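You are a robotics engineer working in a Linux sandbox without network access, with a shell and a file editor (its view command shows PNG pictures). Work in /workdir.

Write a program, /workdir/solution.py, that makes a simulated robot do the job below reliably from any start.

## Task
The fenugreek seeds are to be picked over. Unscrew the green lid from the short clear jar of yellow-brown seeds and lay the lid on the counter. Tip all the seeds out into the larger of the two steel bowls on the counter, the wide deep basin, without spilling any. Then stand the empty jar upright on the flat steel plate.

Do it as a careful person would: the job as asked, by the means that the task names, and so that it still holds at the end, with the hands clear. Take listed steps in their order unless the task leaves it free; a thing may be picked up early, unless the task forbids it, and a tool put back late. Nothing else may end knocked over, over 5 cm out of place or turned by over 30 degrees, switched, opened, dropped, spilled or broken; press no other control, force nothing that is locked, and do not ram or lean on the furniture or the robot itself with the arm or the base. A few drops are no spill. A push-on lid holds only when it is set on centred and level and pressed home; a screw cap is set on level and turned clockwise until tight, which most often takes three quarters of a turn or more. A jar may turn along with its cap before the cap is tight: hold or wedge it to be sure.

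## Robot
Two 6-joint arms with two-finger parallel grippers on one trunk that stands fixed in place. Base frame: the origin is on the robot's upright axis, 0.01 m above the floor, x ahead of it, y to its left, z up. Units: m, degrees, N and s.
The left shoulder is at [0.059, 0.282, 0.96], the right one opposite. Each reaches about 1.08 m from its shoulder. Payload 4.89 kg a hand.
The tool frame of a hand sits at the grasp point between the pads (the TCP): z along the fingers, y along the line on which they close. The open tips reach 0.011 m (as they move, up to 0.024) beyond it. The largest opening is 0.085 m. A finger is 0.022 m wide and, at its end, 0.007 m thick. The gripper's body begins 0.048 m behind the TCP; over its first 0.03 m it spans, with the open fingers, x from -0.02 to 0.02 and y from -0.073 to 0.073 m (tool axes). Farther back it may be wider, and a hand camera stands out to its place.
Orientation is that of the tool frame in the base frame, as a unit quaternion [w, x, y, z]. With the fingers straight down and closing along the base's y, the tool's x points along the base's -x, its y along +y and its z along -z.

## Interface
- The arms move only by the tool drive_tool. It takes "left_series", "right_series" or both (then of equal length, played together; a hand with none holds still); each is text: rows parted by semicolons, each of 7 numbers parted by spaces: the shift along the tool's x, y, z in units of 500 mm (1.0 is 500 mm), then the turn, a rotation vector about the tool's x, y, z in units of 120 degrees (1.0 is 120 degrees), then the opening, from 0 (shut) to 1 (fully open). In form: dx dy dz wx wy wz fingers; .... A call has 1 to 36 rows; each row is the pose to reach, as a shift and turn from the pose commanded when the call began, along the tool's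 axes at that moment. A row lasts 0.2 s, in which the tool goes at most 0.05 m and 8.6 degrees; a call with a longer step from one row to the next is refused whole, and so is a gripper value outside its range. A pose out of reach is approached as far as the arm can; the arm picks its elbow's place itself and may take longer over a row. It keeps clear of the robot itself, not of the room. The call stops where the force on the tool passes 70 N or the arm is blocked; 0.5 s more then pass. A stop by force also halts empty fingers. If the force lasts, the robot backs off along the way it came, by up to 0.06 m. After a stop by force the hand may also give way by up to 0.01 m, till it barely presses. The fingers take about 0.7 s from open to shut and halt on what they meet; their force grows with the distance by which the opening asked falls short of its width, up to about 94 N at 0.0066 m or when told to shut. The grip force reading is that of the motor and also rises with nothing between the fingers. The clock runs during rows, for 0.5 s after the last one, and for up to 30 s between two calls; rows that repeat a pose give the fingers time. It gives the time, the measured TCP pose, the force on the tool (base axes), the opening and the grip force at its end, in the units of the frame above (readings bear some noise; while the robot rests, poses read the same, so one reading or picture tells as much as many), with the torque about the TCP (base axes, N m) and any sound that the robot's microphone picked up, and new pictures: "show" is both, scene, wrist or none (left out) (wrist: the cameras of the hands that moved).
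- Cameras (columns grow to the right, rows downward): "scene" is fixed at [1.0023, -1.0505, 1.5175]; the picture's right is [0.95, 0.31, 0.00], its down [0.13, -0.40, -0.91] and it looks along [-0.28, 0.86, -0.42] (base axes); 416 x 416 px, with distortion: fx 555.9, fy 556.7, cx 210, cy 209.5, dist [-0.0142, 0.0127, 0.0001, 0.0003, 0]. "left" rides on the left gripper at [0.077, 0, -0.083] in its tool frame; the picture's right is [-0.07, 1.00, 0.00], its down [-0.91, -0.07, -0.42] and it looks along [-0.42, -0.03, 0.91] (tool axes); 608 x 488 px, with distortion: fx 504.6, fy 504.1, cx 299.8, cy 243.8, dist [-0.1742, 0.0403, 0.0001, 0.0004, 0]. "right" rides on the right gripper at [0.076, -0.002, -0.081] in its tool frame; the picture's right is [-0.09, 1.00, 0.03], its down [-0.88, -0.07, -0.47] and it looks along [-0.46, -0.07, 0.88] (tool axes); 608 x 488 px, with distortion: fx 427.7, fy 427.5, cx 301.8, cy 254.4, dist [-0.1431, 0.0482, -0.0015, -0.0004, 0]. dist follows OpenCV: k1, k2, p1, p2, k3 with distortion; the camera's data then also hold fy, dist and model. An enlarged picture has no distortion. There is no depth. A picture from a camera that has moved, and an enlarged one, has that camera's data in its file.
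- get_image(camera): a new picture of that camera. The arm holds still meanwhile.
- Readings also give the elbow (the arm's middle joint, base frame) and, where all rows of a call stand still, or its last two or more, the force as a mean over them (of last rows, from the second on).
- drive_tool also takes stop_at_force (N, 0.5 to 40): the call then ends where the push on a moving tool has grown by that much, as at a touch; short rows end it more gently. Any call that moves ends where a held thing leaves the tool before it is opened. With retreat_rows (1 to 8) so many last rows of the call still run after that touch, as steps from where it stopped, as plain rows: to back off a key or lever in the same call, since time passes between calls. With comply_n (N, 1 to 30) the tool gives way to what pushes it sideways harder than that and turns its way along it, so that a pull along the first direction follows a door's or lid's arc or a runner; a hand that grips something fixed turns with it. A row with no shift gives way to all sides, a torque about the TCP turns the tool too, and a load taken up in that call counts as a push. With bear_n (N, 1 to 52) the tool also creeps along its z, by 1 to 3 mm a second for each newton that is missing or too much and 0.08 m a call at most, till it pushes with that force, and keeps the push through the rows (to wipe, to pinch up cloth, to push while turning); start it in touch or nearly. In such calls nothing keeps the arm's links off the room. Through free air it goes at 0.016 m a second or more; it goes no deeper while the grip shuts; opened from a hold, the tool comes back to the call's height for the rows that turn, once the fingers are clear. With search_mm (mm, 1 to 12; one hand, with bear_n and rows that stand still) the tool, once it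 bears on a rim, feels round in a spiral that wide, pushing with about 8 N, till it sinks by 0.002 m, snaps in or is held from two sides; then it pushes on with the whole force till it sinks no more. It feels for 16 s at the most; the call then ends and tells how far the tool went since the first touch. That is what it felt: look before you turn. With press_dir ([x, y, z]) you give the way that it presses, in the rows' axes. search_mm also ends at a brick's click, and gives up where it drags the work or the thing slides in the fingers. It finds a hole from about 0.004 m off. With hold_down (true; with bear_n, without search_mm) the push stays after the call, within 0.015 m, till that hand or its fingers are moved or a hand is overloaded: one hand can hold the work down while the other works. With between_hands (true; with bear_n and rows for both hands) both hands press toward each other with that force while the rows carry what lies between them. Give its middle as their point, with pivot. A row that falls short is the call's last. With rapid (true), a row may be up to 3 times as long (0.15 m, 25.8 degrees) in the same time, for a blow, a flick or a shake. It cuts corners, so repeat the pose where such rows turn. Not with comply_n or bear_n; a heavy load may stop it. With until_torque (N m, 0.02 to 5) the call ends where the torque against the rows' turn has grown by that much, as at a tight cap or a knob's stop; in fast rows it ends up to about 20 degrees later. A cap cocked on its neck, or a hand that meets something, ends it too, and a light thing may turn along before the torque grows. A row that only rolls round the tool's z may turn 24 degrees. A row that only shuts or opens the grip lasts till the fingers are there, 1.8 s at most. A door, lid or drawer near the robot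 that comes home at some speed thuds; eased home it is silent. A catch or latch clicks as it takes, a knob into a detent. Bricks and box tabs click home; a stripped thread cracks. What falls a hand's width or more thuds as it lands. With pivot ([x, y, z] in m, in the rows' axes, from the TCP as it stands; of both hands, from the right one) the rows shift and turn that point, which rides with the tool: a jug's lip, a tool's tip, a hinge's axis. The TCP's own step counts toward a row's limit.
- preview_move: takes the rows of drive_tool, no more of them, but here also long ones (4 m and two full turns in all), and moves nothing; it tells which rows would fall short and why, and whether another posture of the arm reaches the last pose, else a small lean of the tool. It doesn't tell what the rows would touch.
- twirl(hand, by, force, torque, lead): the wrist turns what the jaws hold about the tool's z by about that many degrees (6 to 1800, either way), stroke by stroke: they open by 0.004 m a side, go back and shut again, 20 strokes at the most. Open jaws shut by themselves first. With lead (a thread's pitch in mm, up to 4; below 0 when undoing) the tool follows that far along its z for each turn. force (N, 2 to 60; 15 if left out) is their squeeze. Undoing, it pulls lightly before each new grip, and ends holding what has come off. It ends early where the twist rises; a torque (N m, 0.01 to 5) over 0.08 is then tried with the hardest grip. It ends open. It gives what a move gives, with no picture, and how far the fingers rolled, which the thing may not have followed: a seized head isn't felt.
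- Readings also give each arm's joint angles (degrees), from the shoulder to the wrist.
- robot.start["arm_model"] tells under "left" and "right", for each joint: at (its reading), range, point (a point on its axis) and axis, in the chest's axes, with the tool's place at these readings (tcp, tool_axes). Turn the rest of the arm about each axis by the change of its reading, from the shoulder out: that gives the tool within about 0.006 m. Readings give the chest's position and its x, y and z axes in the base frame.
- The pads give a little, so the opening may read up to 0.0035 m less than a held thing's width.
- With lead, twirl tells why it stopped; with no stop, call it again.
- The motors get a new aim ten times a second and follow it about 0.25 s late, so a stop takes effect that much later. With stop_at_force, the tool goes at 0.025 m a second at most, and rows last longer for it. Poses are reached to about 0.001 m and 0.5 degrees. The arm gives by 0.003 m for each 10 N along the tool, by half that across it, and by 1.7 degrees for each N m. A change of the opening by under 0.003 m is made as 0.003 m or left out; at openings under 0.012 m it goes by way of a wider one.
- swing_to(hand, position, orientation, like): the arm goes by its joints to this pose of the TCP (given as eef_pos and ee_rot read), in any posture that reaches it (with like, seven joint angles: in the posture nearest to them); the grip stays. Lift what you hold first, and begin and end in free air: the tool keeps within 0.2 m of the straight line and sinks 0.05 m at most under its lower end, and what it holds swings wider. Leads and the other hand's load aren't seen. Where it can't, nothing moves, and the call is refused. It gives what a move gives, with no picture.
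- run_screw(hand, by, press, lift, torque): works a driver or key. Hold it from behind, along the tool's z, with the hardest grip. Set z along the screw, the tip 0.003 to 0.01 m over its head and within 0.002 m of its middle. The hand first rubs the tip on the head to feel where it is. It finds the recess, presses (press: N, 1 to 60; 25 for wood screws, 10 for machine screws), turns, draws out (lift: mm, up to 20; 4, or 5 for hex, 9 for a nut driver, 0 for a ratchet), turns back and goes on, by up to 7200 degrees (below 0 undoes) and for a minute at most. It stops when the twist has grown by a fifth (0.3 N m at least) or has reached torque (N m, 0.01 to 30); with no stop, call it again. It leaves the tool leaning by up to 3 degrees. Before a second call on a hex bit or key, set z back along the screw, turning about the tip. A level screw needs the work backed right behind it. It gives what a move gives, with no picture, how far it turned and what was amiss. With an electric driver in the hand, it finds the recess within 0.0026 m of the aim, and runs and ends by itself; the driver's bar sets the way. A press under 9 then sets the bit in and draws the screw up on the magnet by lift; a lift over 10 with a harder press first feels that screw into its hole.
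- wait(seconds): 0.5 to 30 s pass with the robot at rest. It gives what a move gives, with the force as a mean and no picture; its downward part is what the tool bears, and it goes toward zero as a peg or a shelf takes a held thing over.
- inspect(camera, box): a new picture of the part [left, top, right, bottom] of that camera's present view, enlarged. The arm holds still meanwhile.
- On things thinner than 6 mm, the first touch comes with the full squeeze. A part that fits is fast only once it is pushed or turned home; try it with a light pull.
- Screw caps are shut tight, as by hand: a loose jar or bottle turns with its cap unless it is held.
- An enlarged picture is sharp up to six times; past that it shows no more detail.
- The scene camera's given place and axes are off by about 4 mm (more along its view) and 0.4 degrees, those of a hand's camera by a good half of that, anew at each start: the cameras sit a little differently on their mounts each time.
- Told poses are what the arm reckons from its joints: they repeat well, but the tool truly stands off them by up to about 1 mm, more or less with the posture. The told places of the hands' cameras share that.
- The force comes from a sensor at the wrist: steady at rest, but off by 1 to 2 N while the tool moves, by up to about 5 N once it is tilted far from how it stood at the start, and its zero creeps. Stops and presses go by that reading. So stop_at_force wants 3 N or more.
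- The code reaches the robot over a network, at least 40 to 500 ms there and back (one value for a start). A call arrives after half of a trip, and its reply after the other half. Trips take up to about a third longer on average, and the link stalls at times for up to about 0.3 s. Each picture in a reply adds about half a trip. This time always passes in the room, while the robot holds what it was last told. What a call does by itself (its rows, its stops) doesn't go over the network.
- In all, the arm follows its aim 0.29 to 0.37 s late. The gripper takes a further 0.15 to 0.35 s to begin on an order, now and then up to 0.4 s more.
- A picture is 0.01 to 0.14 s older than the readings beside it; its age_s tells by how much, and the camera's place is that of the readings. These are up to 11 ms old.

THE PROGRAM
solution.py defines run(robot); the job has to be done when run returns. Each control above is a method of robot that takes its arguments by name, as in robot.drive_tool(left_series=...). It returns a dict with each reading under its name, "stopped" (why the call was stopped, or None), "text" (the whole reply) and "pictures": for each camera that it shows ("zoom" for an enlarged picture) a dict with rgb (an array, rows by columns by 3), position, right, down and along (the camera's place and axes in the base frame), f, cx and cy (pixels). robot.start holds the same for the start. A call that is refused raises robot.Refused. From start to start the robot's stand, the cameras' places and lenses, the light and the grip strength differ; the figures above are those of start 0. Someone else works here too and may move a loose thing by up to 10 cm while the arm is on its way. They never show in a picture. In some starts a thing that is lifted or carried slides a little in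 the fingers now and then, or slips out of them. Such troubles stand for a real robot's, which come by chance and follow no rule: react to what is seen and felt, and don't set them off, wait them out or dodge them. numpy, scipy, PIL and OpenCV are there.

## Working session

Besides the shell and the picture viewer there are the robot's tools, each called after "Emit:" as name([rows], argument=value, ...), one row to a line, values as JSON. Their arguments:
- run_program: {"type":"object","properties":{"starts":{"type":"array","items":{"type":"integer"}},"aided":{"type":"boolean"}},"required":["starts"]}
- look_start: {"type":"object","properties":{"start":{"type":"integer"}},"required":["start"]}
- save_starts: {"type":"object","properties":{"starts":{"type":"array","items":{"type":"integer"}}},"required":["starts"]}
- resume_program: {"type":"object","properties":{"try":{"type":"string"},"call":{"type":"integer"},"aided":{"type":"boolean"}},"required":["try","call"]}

Start 0 reads:
time_s: 0.0
left_eef_pos: [0.4838, 0.2819, 1.1897]
left_ee_rot: [0.0, 0.003, 1.0, 0.001]
left_force: [0.0, 0.0, 0.0]
left_ft_torque: [0.0, 0.0, 0.0]
left_gripper_width: 0.0852
left_gripper_force: 0.0
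left_joint angles: [0.6, -8.6, 0.0, 91.0, 82.4, 90.1, 0.3]
left_elbow: [-0.0031, 0.4141, 1.38]
right_eef_pos: [0.3759, -0.0985, 1.241]
right_ee_rot: [-0.001, 0.0, 1.0, 0.0]
right_force: [0.0, 0.0, 0.0]
right_ft_torque: [0.0, 0.0, 0.0]
right_gripper_width: 0.0852
right_gripper_force: 0.1
right_joint angles: [28.2, -6.5, 0.0, 81.6, 75.0, 89.9, 28.1]
right_elbow: [0.0139, -0.4369, 1.3821]
chest position: [-0.0, -0.0001, 0.9601]
chest axes: [[1.0, -0.0001, 0.0], [0.0001, 1.0, 0.0], [0.0, 0.0, 1.0]]
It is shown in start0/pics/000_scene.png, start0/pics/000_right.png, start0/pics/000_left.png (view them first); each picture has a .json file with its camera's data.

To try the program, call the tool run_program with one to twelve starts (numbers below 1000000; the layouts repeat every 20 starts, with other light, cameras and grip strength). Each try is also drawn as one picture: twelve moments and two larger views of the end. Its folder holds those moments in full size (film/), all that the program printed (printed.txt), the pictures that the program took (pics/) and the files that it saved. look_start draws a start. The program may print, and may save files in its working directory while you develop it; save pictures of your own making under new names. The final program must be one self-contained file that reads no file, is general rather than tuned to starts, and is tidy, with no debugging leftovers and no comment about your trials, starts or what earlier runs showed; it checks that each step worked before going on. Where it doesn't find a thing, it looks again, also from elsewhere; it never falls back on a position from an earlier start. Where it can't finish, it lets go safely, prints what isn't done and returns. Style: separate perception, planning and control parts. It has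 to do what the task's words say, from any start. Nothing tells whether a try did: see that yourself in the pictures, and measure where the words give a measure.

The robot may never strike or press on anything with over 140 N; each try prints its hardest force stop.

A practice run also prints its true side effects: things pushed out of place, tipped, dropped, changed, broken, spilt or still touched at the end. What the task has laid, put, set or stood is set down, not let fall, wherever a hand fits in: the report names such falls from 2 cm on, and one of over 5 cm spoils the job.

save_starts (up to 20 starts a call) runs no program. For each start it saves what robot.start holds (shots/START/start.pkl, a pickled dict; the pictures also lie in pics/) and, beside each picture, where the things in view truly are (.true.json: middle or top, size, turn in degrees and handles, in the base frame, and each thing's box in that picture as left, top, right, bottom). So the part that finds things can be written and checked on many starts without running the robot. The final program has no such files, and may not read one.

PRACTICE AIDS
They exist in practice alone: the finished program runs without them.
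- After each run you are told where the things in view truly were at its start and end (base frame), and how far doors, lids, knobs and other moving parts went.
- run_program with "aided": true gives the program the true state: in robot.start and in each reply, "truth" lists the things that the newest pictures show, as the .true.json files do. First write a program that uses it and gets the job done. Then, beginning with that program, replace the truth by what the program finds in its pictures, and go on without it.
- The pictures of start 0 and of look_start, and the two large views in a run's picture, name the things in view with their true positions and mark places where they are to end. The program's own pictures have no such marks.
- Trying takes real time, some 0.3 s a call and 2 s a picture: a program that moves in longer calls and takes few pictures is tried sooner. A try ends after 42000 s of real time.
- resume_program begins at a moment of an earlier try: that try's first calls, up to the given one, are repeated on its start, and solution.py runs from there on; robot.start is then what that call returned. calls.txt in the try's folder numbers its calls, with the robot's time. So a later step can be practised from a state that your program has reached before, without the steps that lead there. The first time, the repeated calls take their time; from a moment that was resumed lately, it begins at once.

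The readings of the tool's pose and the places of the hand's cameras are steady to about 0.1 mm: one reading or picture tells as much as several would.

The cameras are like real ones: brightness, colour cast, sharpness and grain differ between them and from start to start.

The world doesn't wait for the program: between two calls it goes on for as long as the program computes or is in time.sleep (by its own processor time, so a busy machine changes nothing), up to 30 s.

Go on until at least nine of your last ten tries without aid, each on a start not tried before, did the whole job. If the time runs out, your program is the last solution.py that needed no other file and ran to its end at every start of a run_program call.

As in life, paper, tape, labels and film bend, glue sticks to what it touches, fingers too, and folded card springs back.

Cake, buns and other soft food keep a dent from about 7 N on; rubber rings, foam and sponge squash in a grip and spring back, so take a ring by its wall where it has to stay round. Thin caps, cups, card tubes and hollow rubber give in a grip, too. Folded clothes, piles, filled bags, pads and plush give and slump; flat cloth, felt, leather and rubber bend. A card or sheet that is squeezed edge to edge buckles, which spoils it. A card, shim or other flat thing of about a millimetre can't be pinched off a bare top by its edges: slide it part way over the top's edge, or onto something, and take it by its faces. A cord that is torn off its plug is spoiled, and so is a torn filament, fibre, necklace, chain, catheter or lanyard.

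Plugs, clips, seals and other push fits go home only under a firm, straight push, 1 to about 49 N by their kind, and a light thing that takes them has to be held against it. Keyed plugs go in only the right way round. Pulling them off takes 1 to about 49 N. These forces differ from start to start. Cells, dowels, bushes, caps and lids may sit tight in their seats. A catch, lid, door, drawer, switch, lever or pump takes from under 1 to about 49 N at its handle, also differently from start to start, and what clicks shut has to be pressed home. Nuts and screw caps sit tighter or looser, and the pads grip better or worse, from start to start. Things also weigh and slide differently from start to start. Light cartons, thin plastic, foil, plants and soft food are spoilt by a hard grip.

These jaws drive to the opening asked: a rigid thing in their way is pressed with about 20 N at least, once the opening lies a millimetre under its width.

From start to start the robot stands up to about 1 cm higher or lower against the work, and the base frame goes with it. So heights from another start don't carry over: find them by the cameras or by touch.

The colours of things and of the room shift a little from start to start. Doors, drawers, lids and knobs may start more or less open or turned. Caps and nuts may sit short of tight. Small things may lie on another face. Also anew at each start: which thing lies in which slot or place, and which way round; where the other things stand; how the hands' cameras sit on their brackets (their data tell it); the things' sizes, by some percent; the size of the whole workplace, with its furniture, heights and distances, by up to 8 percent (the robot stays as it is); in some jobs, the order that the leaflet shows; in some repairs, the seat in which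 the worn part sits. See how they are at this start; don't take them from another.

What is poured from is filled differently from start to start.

```bash
cd /workdir; ls -laR . | head -50; cat start0/pics/*.json; nproc; free -g; python3 -V
```

```text
.:
total 16
drwxr-xr-x  4 agent agent 4096 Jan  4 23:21 .
drwxr-xr-x 22 root  root  4096 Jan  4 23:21 ..
drwxr-xr-x  2 agent agent 4096 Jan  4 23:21 pics
drwxr-xr-x  3 agent agent 4096 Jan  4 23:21 start0

./pics:
total 8
drwxr-xr-x 2 agent agent 4096 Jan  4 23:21 .
drwxr-xr-x 4 agent agent 4096 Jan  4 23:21 ..

./start0:
total 12
drwxr-xr-x 3 agent agent 4096 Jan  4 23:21 .
drwxr-xr-x 4 agent agent 4096 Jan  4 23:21 ..
drwxr-xr-x 2 agent agent 4096 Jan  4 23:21 pics

./start0/pics:
total 1116
drwxr-xr-x 2 agent agent   4096 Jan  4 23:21 .
drwxr-xr-x 3 agent agent   4096 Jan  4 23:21 ..
-rw-r--r-- 1 agent agent    276 Jan  1  1970 000_left.json
-rw-r--r-- 1 agent agent 388875 Jan  1  1970 000_left.png
-rw-r--r-- 1 agent agent    280 Jan  1  1970 000_right.json
-rw-r--r-- 1 agent agent 449433 Jan  1  1970 000_right.png
-rw-r--r-- 1 agent agent    276 Jan  1  1970 000_scene.json
-rw-r--r-- 1 agent agent 279883 Jan  1  1970 000_scene.png
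{"position": [0.4069, 0.2812, 1.2721], "right": [0.0786, 0.9969, -0.0014], "down": [0.9053, -0.0707, 0.419], "along": [0.4175, -0.0341, -0.908], "f": 504.6, "cx": 299.8, "cy": 243.8, "fy": 504.1, "dist": [-0.1742, 0.0403, 0.0001, 0.0004, 0], "model": "radial", "age_s": 0.034}{"position": [0.2998, -0.1003, 1.3224], "right": [0.0922, 0.9953, -0.0287], "down": [0.8832, -0.0684, 0.464], "along": [0.4599, -0.0682, -0.8854], "f": 427.7, "cx": 301.8, "cy": 254.4, "fy": 427.5, "dist": [-0.1431, 0.0482, -0.0015, -0.0004, 0], "model": "radial", "age_s": 0.042}{"position": [1.0023, -1.0505, 1.5175], "right": [0.9522, 0.3055, 0.0], "down": [0.1293, -0.4029, -0.9061], "along": [-0.2768, 0.8628, -0.4231], "f": 555.9, "cx": 210.0, "cy": 209.5, "fy": 556.7, "dist": [-0.0142, 0.0127, 0.0001, 0.0003, 0], "model": "radial", "age_s": 0.027}2
               total        used        free      shared  buff/cache   available
Mem:               3           0           3           0           0           3
Swap:              0           0           0
Python 3.13.15
```

View /workdir/start0/pics/000_scene.png

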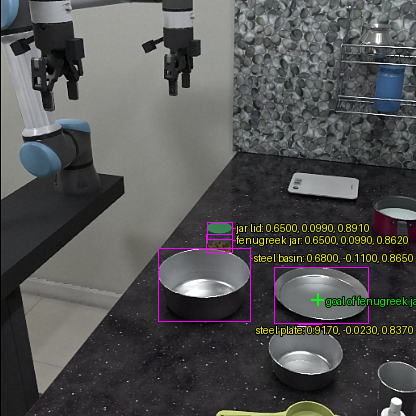

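View /workdir/start0/pics/000_right.png

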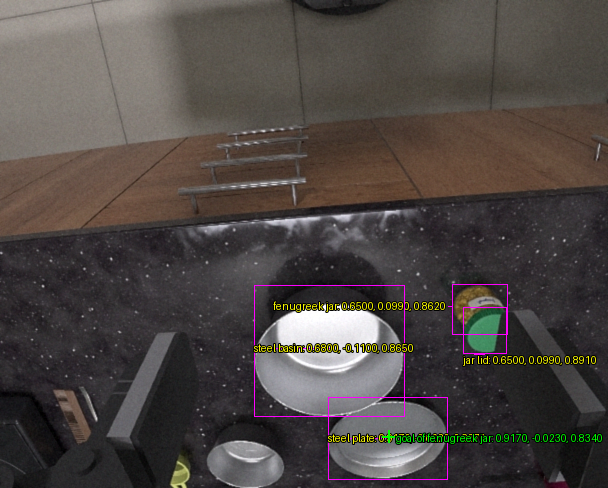

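View /workdir/start0/pics/000_left.png

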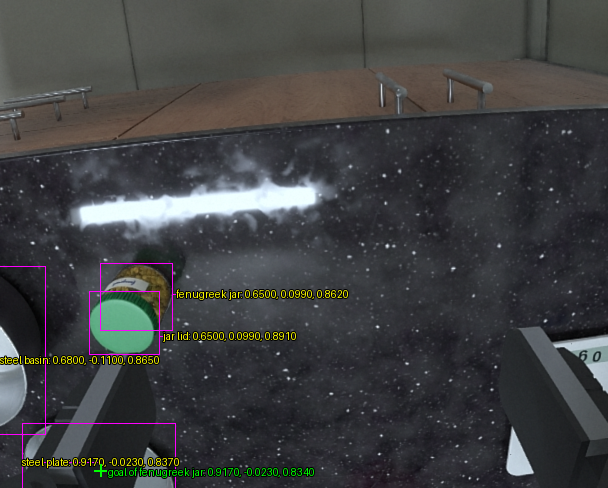

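Emit:
save_starts(starts=[0,1,2,3,4,5,6,7,8,9,10,11,12,13,14,15,16,17,18,19])

```text
shots/0: start.pkl, pics/000_scene.true.json, pics/000_right.true.json, pics/000_left.true.json
shots/1: start.pkl, pics/000_scene.true.json, pics/000_right.true.json, pics/000_left.true.json
shots/2: start.pkl, pics/000_scene.true.json, pics/000_right.true.json, pics/000_left.true.json
shots/3: start.pkl, pics/000_scene.true.json, pics/000_right.true.json, pics/000_left.true.json
shots/4: start.pkl, pics/000_scene.true.json, pics/000_right.true.json, pics/000_left.true.json
shots/5: start.pkl, pics/000_scene.true.json, pics/000_right.true.json, pics/000_left.true.json
shots/6: start.pkl, pics/000_scene.true.json, pics/000_right.true.json, pics/000_left.true.json
shots/7: start.pkl, pics/000_scene.true.json, pics/000_right.true.json, pics/000_left.true.json
shots/8: start.pkl, pics/000_scene.true.json, pics/000_right.true.json, pics/000_left.true.json
shots/9: start.pkl, pics/000_scene.true.json, pics/000_right.true.json, pics/000_left.true.json
shots/10: start.pkl, pics/000_scene.true.json, pics/000_right.true.json, pics/000_left.true.json
shots/11: start.pkl, pics/000_scene.true.json, pics/000_right.true.json, pics/000_left.true.json
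shots/12: start.pkl, pics/000_scene.true.json, pics/000_right.true.json, pics/000_left.true.json
shots/13: start.pkl, pics/000_scene.true.json, pics/000_right.true.json, pics/000_left.true.json
shots/14: start.pkl, pics/000_scene.true.json, pics/000_right.true.json, pics/000_left.true.json
shots/15: start.pkl, pics/000_scene.true.json, pics/000_right.true.json, pics/000_left.true.json
shots/16: start.pkl, pics/000_scene.true.json, pics/000_right.true.json, pics/000_left.true.json
shots/17: start.pkl, pics/000_scene.true.json, pics/000_right.true.json, pics/000_left.true.json
shots/18: start.pkl, pics/000_scene.true.json, pics/000_right.true.json, pics/000_left.true.json
shots/19: start.pkl, pics/000_scene.true.json, pics/000_right.true.json, pics/000_left.true.json
```

```bash
cd /workdir; ls -R shots/0; cat shots/0/pics/*.true.json; python3 -c "
import pickle
d=pickle.load(open('shots/0/start.pkl','rb'))
for k,v in d.items():
    if k=='pictures':
        for c,p in v.items(): print(c,{a:(b if a!='rgb' else b.shape) for a,b in p.items()})
    else: print(k,repr(v))
"; python3 -c "import cv2,scipy,numpy;print(cv2.__version__,scipy.__version__,numpy.__version__)"; pip list 2>/dev/null
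```

```text
shots/0:
pics
start.pkl

shots/0/pics:
000_left.json
000_left.png
000_left.true.json
000_right.json
000_right.png
000_right.true.json
000_scene.json
000_scene.png
000_scene.true.json
{"time_s": 0.0, "things": [{"name": "fenugreek jar", "centre": [0.65, 0.099, 0.862], "size": [0.063, 0.063, 0.069], "yaw": -89.0, "tilt": 0, "foot_top_z": [0.828, 0.896], "box": [100, 263, 172, 330]}, {"name": "steel basin", "centre": [0.68, -0.11, 0.865], "size": [0.189, 0.189, 0.075], "yaw": -89.0, "tilt": 0, "foot_top_z": [0.828, 0.902], "box": [-21, 266, 45, 434]}, {"name": "steel plate", "centre": [0.917, -0.023, 0.837], "size": [0.198, 0.198, 0.019], "yaw": -89.0, "tilt": 0, "foot_top_z": [0.828, 0.846], "box": [22, 423, 175, 504]}, {"name": "jar lid", "centre": [0.65, 0.099, 0.891], "size": [0.061, 0.061, 0.015], "yaw": -89.0, "tilt": 0, "foot_top_z": [0.884, 0.899], "box": [89, 291, 159, 354]}]}{"time_s": 0.0, "things": [{"name": "fenugreek jar", "centre": [0.65, 0.099, 0.862], "size": [0.063, 0.063, 0.069], "yaw": -89.0, "tilt": 0, "foot_top_z": [0.828, 0.896], "box": [452, 284, 507, 334]}, {"name": "steel basin", "centre": [0.68, -0.11, 0.865], "size": [0.189, 0.189, 0.075], "yaw": -89.0, "tilt": 0, "foot_top_z": [0.828, 0.902], "box": [254, 285, 404, 416]}, {"name": "steel plate", "centre": [0.917, -0.023, 0.837], "size": [0.198, 0.198, 0.019], "yaw": -89.0, "tilt": 0, "foot_top_z": [0.828, 0.846], "box": [328, 397, 447, 479]}, {"name": "jar lid", "centre": [0.65, 0.099, 0.891], "size": [0.061, 0.061, 0.015], "yaw": -89.0, "tilt": 0, "foot_top_z": [0.884, 0.899], "box": [463, 307, 506, 353]}]}{"time_s": 0.0, "things": [{"name": "fenugreek jar", "centre": [0.65, 0.099, 0.862], "size": [0.063, 0.063, 0.069], "yaw": -89.0, "tilt": 0, "foot_top_z": [0.828, 0.896], "box":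 [206, 234, 232, 252]}, {"name": "steel basin", "centre": [0.68, -0.11, 0.865], "size": [0.189, 0.189, 0.075], "yaw": -89.0, "tilt": 0, "foot_top_z": [0.828, 0.902], "box": [158, 248, 250, 321]}, {"name": "steel plate", "centre": [0.917, -0.023, 0.837], "size": [0.198, 0.198, 0.019], "yaw": -89.0, "tilt": 0, "foot_top_z": [0.828, 0.846], "box": [274, 267, 368, 323]}, {"name": "jar lid", "centre": [0.65, 0.099, 0.891], "size": [0.061, 0.061, 0.015], "yaw": -89.0, "tilt": 0, "foot_top_z": [0.884, 0.899], "box": [207, 222, 232, 239]}]}stopped None
text 'time_s: 0.0\nleft_eef_pos: [0.4838, 0.2819, 1.1897]\nleft_ee_rot: [0.0, 0.003, 1.0, 0.001]\nleft_force: [0.0, 0.0, 0.0]\nleft_ft_torque: [0.0, 0.0, 0.0]\nleft_gripper_width: 0.0852\nleft_gripper_force: 0.0\nleft_joint angles: [0.6, -8.6, 0.0, 91.0, 82.4, 90.1, 0.3]\nleft_elbow: [-0.0031, 0.4141, 1.38]\nright_eef_pos: [0.3759, -0.0985, 1.241]\nright_ee_rot: [-0.001, 0.0, 1.0, 0.0]\nright_force: [0.0, 0.0, 0.0]\nright_ft_torque: [0.0, 0.0, 0.0]\nright_gripper_width: 0.0852\nright_gripper_force: 0.1\nright_joint angles: [28.2, -6.5, 0.0, 81.6, 75.0, 89.9, 28.1]\nright_elbow: [0.0139, -0.4369, 1.3821]\nchest position: [-0.0, -0.0001, 0.9601]\nchest axes: [[1.0, -0.0001, 0.0], [0.0001, 1.0, 0.0], [0.0, 0.0, 1.0]]'
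time_s 0.0
left_eef_pos [0.4838, 0.2819, 1.1897]
left_ee_rot [0.0, 0.003, 1.0, 0.001]
left_force [0.0, 0.0, 0.0]
left_ft_torque [0.0, 0.0, 0.0]
left_gripper_width 0.0852
left_gripper_force 0.0
left_joint angles [0.6, -8.6, 0.0, 91.0, 82.4, 90.1, 0.3]
left_elbow [-0.0031, 0.4141, 1.38]
right_eef_pos [0.3759, -0.0985, 1.241]
right_ee_rot [-0.001, 0.0, 1.0, 0.0]
right_force [0.0, 0.0, 0.0]
right_ft_torque [0.0, 0.0, 0.0]
right_gripper_width 0.0852
right_gripper_force 0.1
right_joint angles [28.2, -6.5, 0.0, 81.6, 75.0, 89.9, 28.1]
right_elbow [0.0139, -0.4369, 1.3821]
chest position [-0.0, -0.0001, 0.9601]
chest axes [[1.0, -0.0001, 0.0], [0.0001, 1.0, 0.0], [0.0, 0.0, 1.0]]
scene {'position': array([ 1.0023, -1.0505,  1.5175]), 'right': array([0.9522, 0.3055, 0.    ]), 'down': array([ 0.1293, -0.4029, -0.9061]), 'along': array([-0.2768,  0.8628, -0.4231]), 'f': 555.9, 'cx': 210.0, 'cy': 209.5, 'fy': 556.7, 'dist': array([-0.0142,  0.0127,  0.0001,  0.0003,  0.    ]), 'model': 'radial', 'age_s': 0.027, 'rgb': (416, 416, 3)}
right {'position': array([ 0.2998, -0.1003,  1.3224]), 'right': array([ 0.0922,  0.9953, -0.0287]), 'down': array([ 0.8832, -0.0684,  0.464 ]), 'along': array([ 0.4599, -0.0682, -0.8854]), 'f': 427.7, 'cx': 301.8, 'cy': 254.4, 'fy': 427.5, 'dist': array([-0.1431,  0.0482, -0.0015, -0.0004,  0.    ]), 'model': 'radial', 'age_s': 0.042, 'rgb': (488, 608, 3)}
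left {'position': array([0.4069, 0.2812, 1.2721]), 'right': array([ 0.0786,  0.9969, -0.0014]), 'down': array([ 0.9053, -0.0707,  0.419 ]), 'along': array([ 0.4175, -0.0341, -0.908 ]), 'f': 504.6, 'cx': 299.8, 'cy': 243.8, 'fy': 504.1, 'dist': array([-1.742e-01,  4.030e-02,  1.000e-04,  4.000e-04,  0.000e+00]), 'model': 'radial', 'age_s': 0.034, 'rgb': (488, 608, 3)}
arm_model {'left': {'at': [0.59, -8.56, 0.0, 90.99, 82.41, 90.08, 0.33], 'range': [[-170.0, 170.0], [-95.0, 112.0], [0.0, 0.0], [2.0, 164.0], [-66.0, 273.0], [-170.0, 170.0], [-175.0, 175.0]], 'point': [[0.06, 0.42, 0.0], [0.0586, 0.282, 0.0], [0.0586, 0.282, 0.0], [-0.0033, 0.4137, 0.4203], [0.3853, 0.4096, 0.4719], [0.3839, 0.2826, 0.4719], [0.4839, 0.2817, 0.3719]], 'axis': [[0.0, 0.0, -1.0], [0.0103, 0.9999, 0.0], [0.0, 0.0, 0.0], [0.0103, 0.9999, 0.0], [-0.0103, -0.9999, 0.0], [0.9999, -0.0103, -0.0004], [0.0004, -0.0014, 1.0]], 'slides': [False, False, False, False, False, False, False], 'tcp': [0.4838, 0.2819, 0.2298], 'tool_axes': [[-1.0, 0.0047, 0.0004], [0.0047, 1.0, 0.0014], [-0.0004, 0.0014, -1.0]]}, 'right': {'at': [28.16, -6.53, 0.0, 81.59, 74.97, 89.93, 28.15], 'range': [[-170.0, 170.0], [-95.0, 112.0], [0.0, 0.0], [2.0, 164.0], [-66.0, 273.0], [-170.0, 170.0], [-175.0, 175.0]], 'point': [[0.06, -0.42, 0.0], [-0.0051, -0.2983, 0.0], [-0.0051, -0.2983, 0.0], [0.0141, -0.4366, 0.4222], [0.348, -0.2579, 0.5233], [0.2881, -0.146, 0.5233], [0.376, -0.0987, 0.4232]], 'axis': [[0.0, 0.0, 1.0], [-0.4719, 0.8817, 0.0], [0.0, 0.0, 0.0], [-0.4719, 0.8817, 0.0], [0.4719, -0.8817, 0.0], [-0.8817, -0.4719, 0.0015], [-0.0019, 0.0003, -1.0]], 'slides': [False, False, False, False, False, False, False], 'tcp': [0.3758, -0.0987, 0.2811], 'tool_axes': [[-1.0, -0.0001, 0.0019], [-0.0001, 1.0, 0.0003], [-0.0019, 0.0003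, -1.0]]}}
4.12.0 1.16.1 2.3.5
```

```bash
cd /workdir; mkdir -p dev; cat > dev/ov.py <<'E'
import pickle,json,numpy as np,glob
from PIL import Image
for s in range(20):
    d=pickle.load(open(f'shots/{s}/start.pkl','rb'))
    T={}
    for c in ['scene','left','right']:
        for t in json.load(open(f'shots/{s}/pics/000_{c}.true.json'))['things']: T[t['name']]=t
    print(s,'L',d['left_eef_pos'],'R',d['right_eef_pos'],'cam',d['pictures']['scene']['position'],[ (c,d['pictures'][c]['rgb'].shape[:2],d['pictures'][c]['f']) for c in ['scene','left','right']])
    for n,t in T.items(): print('    ',n,t['centre'],t['size'],t['yaw'],t['foot_top_z'])
for c in ['scene','left','right']:
  for h in range(2):
    ims=[Image.fromarray(pickle.load(open(f'shots/{s}/start.pkl','rb'))['pictures'][c]['rgb']) for s in range(h*10,h*10+10)]
    W,H=(480,440)
    M=Image.new('RGB',(W*4,H*3))
    for i,im in enumerate(ims):
        im.thumbnail((W,H)); M.paste(im,(i%4*W,i//4*H))
    M.save(f'dev/ov_{c}{h}.png')
E
python3 dev/ov.py
```

```text
0 L [0.4838, 0.2819, 1.1897] R [0.3759, -0.0985, 1.241] cam [ 1.0023 -1.0505  1.5175] [('scene', (416, 416), 555.9), ('left', (488, 608), 504.6), ('right', (488, 608), 427.7)]
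     fenugreek jar [0.65, 0.099, 0.862] [0.063, 0.063, 0.069] -89.0 [0.828, 0.896]
     steel basin [0.68, -0.11, 0.865] [0.189, 0.189, 0.075] -89.0 [0.828, 0.902]
     steel plate [0.917, -0.023, 0.837] [0.198, 0.198, 0.019] -89.0 [0.828, 0.846]
     jar lid [0.65, 0.099, 0.891] [0.061, 0.061, 0.015] -89.0 [0.884, 0.899]
1 L [0.44, 0.1784, 1.2399] R [0.3693, -0.119, 1.2804] cam [0.2222 0.654  1.2882] [('scene', (416, 416), 572.7), ('left', (488, 608), 486.2), ('right', (488, 608), 439.0)]
     fenugreek jar [0.683, 0.078, 0.885] [0.064, 0.064, 0.07] -93.0 [0.85, 0.92]
     steel basin [0.701, -0.136, 0.888] [0.192, 0.192, 0.076] -93.0 [0.85, 0.926]
     steel plate [0.948, -0.061, 0.86] [0.202, 0.202, 0.019] -93.0 [0.85, 0.869]
     jar lid [0.683, 0.078, 0.915] [0.062, 0.062, 0.016] -93.0 [0.907, 0.923]
2 L [0.3401, 0.1874, 1.3297] R [0.4496, -0.1525, 1.2437] cam [0.0264 0.5714 1.2987] [('scene', (416, 416), 578.4), ('left', (488, 608), 469.9), ('right', (488, 608), 434.7)]
     fenugreek jar [0.623, 0.147, 0.949] [0.068, 0.068, 0.074] -85.0 [0.912, 0.986]
     steel basin [0.672, -0.076, 0.953] [0.204, 0.204, 0.081] -85.0 [0.912, 0.993]
     steel plate [0.921, 0.037, 0.922] [0.214, 0.214, 0.02] -85.0 [0.912, 0.932]
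     jar lid [0.623, 0.147, 0.981] [0.066, 0.066, 0.016] -85.0 [0.973, 0.99]
3 L [0.4496, 0.1544, 1.2194] R [0.5044, -0.2444, 1.1674] cam [0.2375 0.5691 1.3139] [('scene', (416, 416), 555.9), ('left', (488, 608), 399.4), ('right', (488, 608), 450.2)]
     fenugreek jar [0.729, 0.035, 0.842] [0.061, 0.061, 0.067] -96.0 [0.809, 0.876]
     steel basin [0.736, -0.171, 0.845] [0.184, 0.184, 0.073] -96.0 [0.809, 0.882]
     steel plate [0.975, -0.111, 0.818] [0.193, 0.193, 0.018] -96.0 [0.809, 0.827]
4 L [0.4243, 0.2139, 1.2426] R [0.4517, -0.1461, 1.2036] cam [ 0.137  -0.576   1.3045] [('scene', (416, 416), 424.7), ('left', (488, 608), 428.2), ('right', (488, 608), 491.6)]
     fenugreek jar [0.676, 0.099, 0.881] [0.063, 0.063, 0.069] -91.0 [0.847, 0.916]
     steel basin [0.7, -0.113, 0.884] [0.19, 0.19, 0.075] -91.0 [0.847, 0.922]
     steel plate [0.942, -0.032, 0.856] [0.199, 0.199, 0.019] -91.0 [0.847, 0.865]
     jar lid [0.676, 0.099, 0.911] [0.061, 0.061, 0.015] -91.0 [0.903, 0.919]
5 L [0.3533, 0.16, 1.329] R [0.3671, -0.1241, 1.3347] cam [0.8072 0.8491 1.5245] [('scene', (416, 416), 378.0), ('left', (488, 608), 505.7), ('right', (488, 608), 500.0)]
     fenugreek jar [0.696, 0.164, 0.99] [0.071, 0.071, 0.078] -85.0 [0.951, 1.028]
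     steel basin [0.748, -0.07, 0.993] [0.214, 0.214, 0.085] -85.0 [0.951, 1.035]
     steel plate [1.009, 0.05, 0.961] [0.225, 0.225, 0.021] -85.0 [0.951, 0.972]
6 L [0.3713, 0.1111, 1.3063] R [0.4105, -0.2378, 1.2857] cam [1.3592 0.4579 1.4681] [('scene', (416, 416), 387.7), ('left', (488, 608), 463.9), ('right', (488, 608), 402.8)]
     fenugreek jar [0.703, 0.03, 0.989] [0.071, 0.071, 0.078] -95.0 [0.95, 1.028]
     steel basin [0.714, -0.21, 0.993] [0.214, 0.214, 0.085] -95.0 [0.95, 1.035]
     steel plate [0.991, -0.137, 0.961] [0.224, 0.224, 0.021] -95.0 [0.95, 0.971]
     jar lid [0.703, 0.03, 1.023] [0.069, 0.069, 0.017] -95.0 [1.014, 1.031]
7 L [0.4003, 0.2547, 1.2977] R [0.4687, -0.0731, 1.1915] cam [0.1525 0.6298 1.4425] [('scene', (416, 416), 555.9), ('left', (488, 608), 472.4), ('right', (488, 608), 415.4)]
     fenugreek jar [0.648, 0.169, 0.898] [0.064, 0.064, 0.07] -86.0 [0.863, 0.934]
     steel basin [0.693, -0.043, 0.902] [0.194, 0.194, 0.077] -86.0 [0.863, 0.94]
     steel plate [0.93, 0.062, 0.873] [0.203, 0.203, 0.019] -86.0 [0.863, 0.882]
     jar lid [0.648, 0.169, 0.929] [0.063, 0.063, 0.016] -86.0 [0.921, 0.936]
8 L [0.4383, 0.1813, 1.2408] R [0.4611, -0.1111, 1.2033] cam [ 1.0181 -0.7511  1.3533] [('scene', (416, 416), 442.1), ('left', (488, 608), 444.0), ('right', (488, 608), 437.3)]
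     fenugreek jar [0.703, 0.117, 0.848] [0.062, 0.062, 0.067] -88.0 [0.814, 0.882]
     steel basin [0.74, -0.087, 0.851] [0.186, 0.186, 0.073] -88.0 [0.814, 0.888]
     steel plate [0.97, 0.007, 0.823] [0.195, 0.195, 0.018] -88.0 [0.814, 0.832]
9 L [0.4497, 0.1528, 1.2488] R [0.3703, -0.1173, 1.2488] cam [0.997  0.7115 1.4861] [('scene', (416, 416), 411.8), ('left', (488, 608), 475.9), ('right', (488, 608), 500.1)]
     fenugreek jar [0.646, 0.086, 0.954] [0.068, 0.068, 0.075] -88.0 [0.917, 0.992]
     steel basin [0.685, -0.14, 0.958] [0.206, 0.206, 0.081] -88.0 [0.917, 0.998]
     steel plate [0.941, -0.038, 0.927] [0.215, 0.215, 0.02] -88.0 [0.917, 0.937]
     jar lid [0.646, 0.086, 0.986] [0.066, 0.066, 0.017] -88.0 [0.978, 0.995]
10 L [0.38, 0.0772, 1.2491] R [0.3382, -0.1896, 1.3449] cam [ 0.8197 -1.3377  1.4757] [('scene', (416, 416), 567.0), ('left', (488, 608), 446.4), ('right', (488, 608), 437.1)]
     fenugreek jar [0.675, -0.012, 0.955] [0.069, 0.069, 0.075] -96.0 [0.917, 0.992]
     steel basin [0.681, -0.243, 0.958] [0.207, 0.207, 0.082] -96.0 [0.917, 0.999]
     steel plate [0.95, -0.178, 0.927] [0.217, 0.217, 0.02] -96.0 [0.917, 0.937]
     jar lid [0.675, -0.012, 0.987] [0.067, 0.067, 0.017] -96.0 [0.979, 0.995]
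11 L [0.4659, 0.312, 1.2729] R [0.3719, -0.1108, 1.2478] cam [0.9931 0.8824 1.4029] [('scene', (416, 416), 427.9), ('left', (488, 608), 438.1), ('right', (488, 608), 492.2)]
     fenugreek jar [0.597, 0.207, 0.953] [0.069, 0.069, 0.075] -83.0 [0.916, 0.991]
     steel basin [0.655, -0.018, 0.957] [0.208, 0.208, 0.082] -83.0 [0.916, 0.998]
     steel plate [0.904, 0.106, 0.926] [0.218, 0.218, 0.02] -83.0 [0.916, 0.936]
     jar lid [0.597, 0.207, 0.986] [0.067, 0.067, 0.017] -83.0 [0.977, 0.994]
12 L [0.4572, 0.3247, 1.2761] R [0.3757, -0.0957, 1.3347] cam [ 1.3824 -0.92    1.4669] [('scene', (416, 416), 567.0), ('left', (488, 608), 405.5), ('right', (488, 608), 489.3)]
     fenugreek jar [0.655, 0.18, 0.98] [0.07, 0.07, 0.077] -83.0 [0.942, 1.018]
     steel basin [0.714, -0.049, 0.983] [0.212, 0.212, 0.084] -83.0 [0.942, 1.025]
     steel plate [0.968, 0.078, 0.952] [0.222, 0.222, 0.021] -83.0 [0.942, 0.962]
     jar lid [0.655, 0.18, 1.013] [0.068, 0.068, 0.017] -83.0 [1.004, 1.022]
13 L [0.4896, 0.2728, 1.2227] R [0.373, -0.1061, 1.2426] cam [ 1.1897 -0.6354  1.3216] [('scene', (416, 416), 406.8), ('left', (488, 608), 418.2), ('right', (488, 608), 468.0)]
     fenugreek jar [0.707, 0.164, 0.867] [0.063, 0.063, 0.068] -85.0 [0.832, 0.901]
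     steel basin [0.753, -0.041, 0.87] [0.188, 0.188, 0.075] -85.0 [0.832, 0.907]
     steel plate [0.982, 0.065, 0.842] [0.197, 0.197, 0.018] -85.0 [0.832, 0.851]
     jar lid [0.707, 0.164, 0.896] [0.061, 0.061, 0.015] -85.0 [0.888, 0.904]
14 L [0.3599, 0.1454, 1.3096] R [0.442, -0.1731, 1.2453] cam [1.253  0.511  1.4406] [('scene', (416, 416), 405.4), ('left', (488, 608), 459.9), ('right', (488, 608), 444.9)]
     fenugreek jar [0.634, 0.056, 0.952] [0.068, 0.068, 0.074] -95.0 [0.915, 0.989]
     steel basin [0.647, -0.173, 0.955] [0.205, 0.205, 0.081] -95.0 [0.915, 0.996]
     steel plate [0.911, -0.101, 0.925] [0.214, 0.214, 0.02] -95.0 [0.915, 0.935]
     jar lid [0.634, 0.056, 0.984] [0.066, 0.066, 0.016] -95.0 [0.975, 0.992]
15 L [0.4665, 0.3102, 1.2206] R [0.4588, -0.1208, 1.2074] cam [0.1825 0.7313 1.2166] [('scene', (416, 416), 578.4), ('left', (488, 608), 476.3), ('right', (488, 608), 501.4)]
     fenugreek jar [0.681, 0.168, 0.876] [0.063, 0.063, 0.068] -85.0 [0.842, 0.91]
     steel basin [0.727, -0.037, 0.879] [0.188, 0.188, 0.074] -85.0 [0.842, 0.916]
     steel plate [0.956, 0.068, 0.851] [0.197, 0.197, 0.018] -85.0 [0.842, 0.86]
     jar lid [0.681, 0.168, 0.905] [0.061, 0.061, 0.015] -85.0 [0.898, 0.913]
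16 L [0.5422, 0.3107, 1.2186] R [0.4495, -0.1512, 1.2451] cam [ 0.7907 -0.7404  1.3427] [('scene', (416, 416), 377.3), ('left', (488, 608), 475.1), ('right', (488, 608), 476.8)]
     fenugreek jar [0.711, 0.189, 0.851] [0.062, 0.062, 0.067] -86.0 [0.818, 0.885]
     steel basin [0.753, -0.015, 0.854] [0.186, 0.186, 0.074] -86.0 [0.818, 0.891]
     steel plate [0.98, 0.085, 0.827] [0.195, 0.195, 0.018] -86.0 [0.818, 0.836]
     jar lid [0.711, 0.189, 0.88] [0.06, 0.06, 0.015] -86.0 [0.873, 0.888]
17 L [0.5147, 0.2218, 1.1964] R [0.4493, -0.1526, 1.2438] cam [ 1.1489 -0.6957  1.2694] [('scene', (416, 416), 421.2), ('left', (488, 608), 447.9), ('right', (488, 608), 435.0)]
     fenugreek jar [0.695, 0.11, 0.854] [0.062, 0.062, 0.068] -86.0 [0.82, 0.888]
     steel basin [0.738, -0.094, 0.857] [0.186, 0.186, 0.074] -86.0 [0.82, 0.894]
     steel plate [0.966, 0.007, 0.829] [0.195, 0.195, 0.018] -86.0 [0.82, 0.838]
     jar lid [0.695, 0.11, 0.883] [0.06, 0.06, 0.015] -86.0 [0.875, 0.89]
18 L [0.4207, 0.2193, 1.2619] R [0.4411, -0.1751, 1.2623] cam [ 0.801  -0.8414  1.3324] [('scene', (416, 416), 400.3), ('left', (488, 608), 481.0), ('right', (488, 608), 481.0)]
     fenugreek jar [0.632, 0.114, 0.967] [0.07, 0.07, 0.076] -88.0 [0.929, 1.005]
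     steel basin [0.673, -0.117, 0.97] [0.21, 0.21, 0.083] -88.0 [0.929, 1.012]
     steel plate [0.933, -0.011, 0.939] [0.22, 0.22, 0.021] -88.0 [0.929, 0.949]
     jar lid [0.632, 0.114, 0.999] [0.068, 0.068, 0.017] -88.0 [0.991, 1.008]
19 L [0.3996, 0.2559, 1.2771] R [0.3764, -0.0959, 1.2763] cam [ 1.0331 -0.754   1.4505] [('scene', (416, 416), 424.7), ('left', (488, 608), 510.9), ('right', (488, 608), 501.4)]
     fenugreek jar [0.643, 0.123, 0.981] [0.071, 0.071, 0.077] -87.0 [0.942, 1.019]
     steel basin [0.687, -0.11, 0.984] [0.212, 0.212, 0.084] -87.0 [0.942, 1.027]
     steel plate [0.949, -0.001, 0.953] [0.222, 0.222, 0.021] -87.0 [0.942, 0.963]
     jar lid [0.643, 0.123, 1.014] [0.069, 0.069, 0.017] -87.0 [1.006, 1.023]
```

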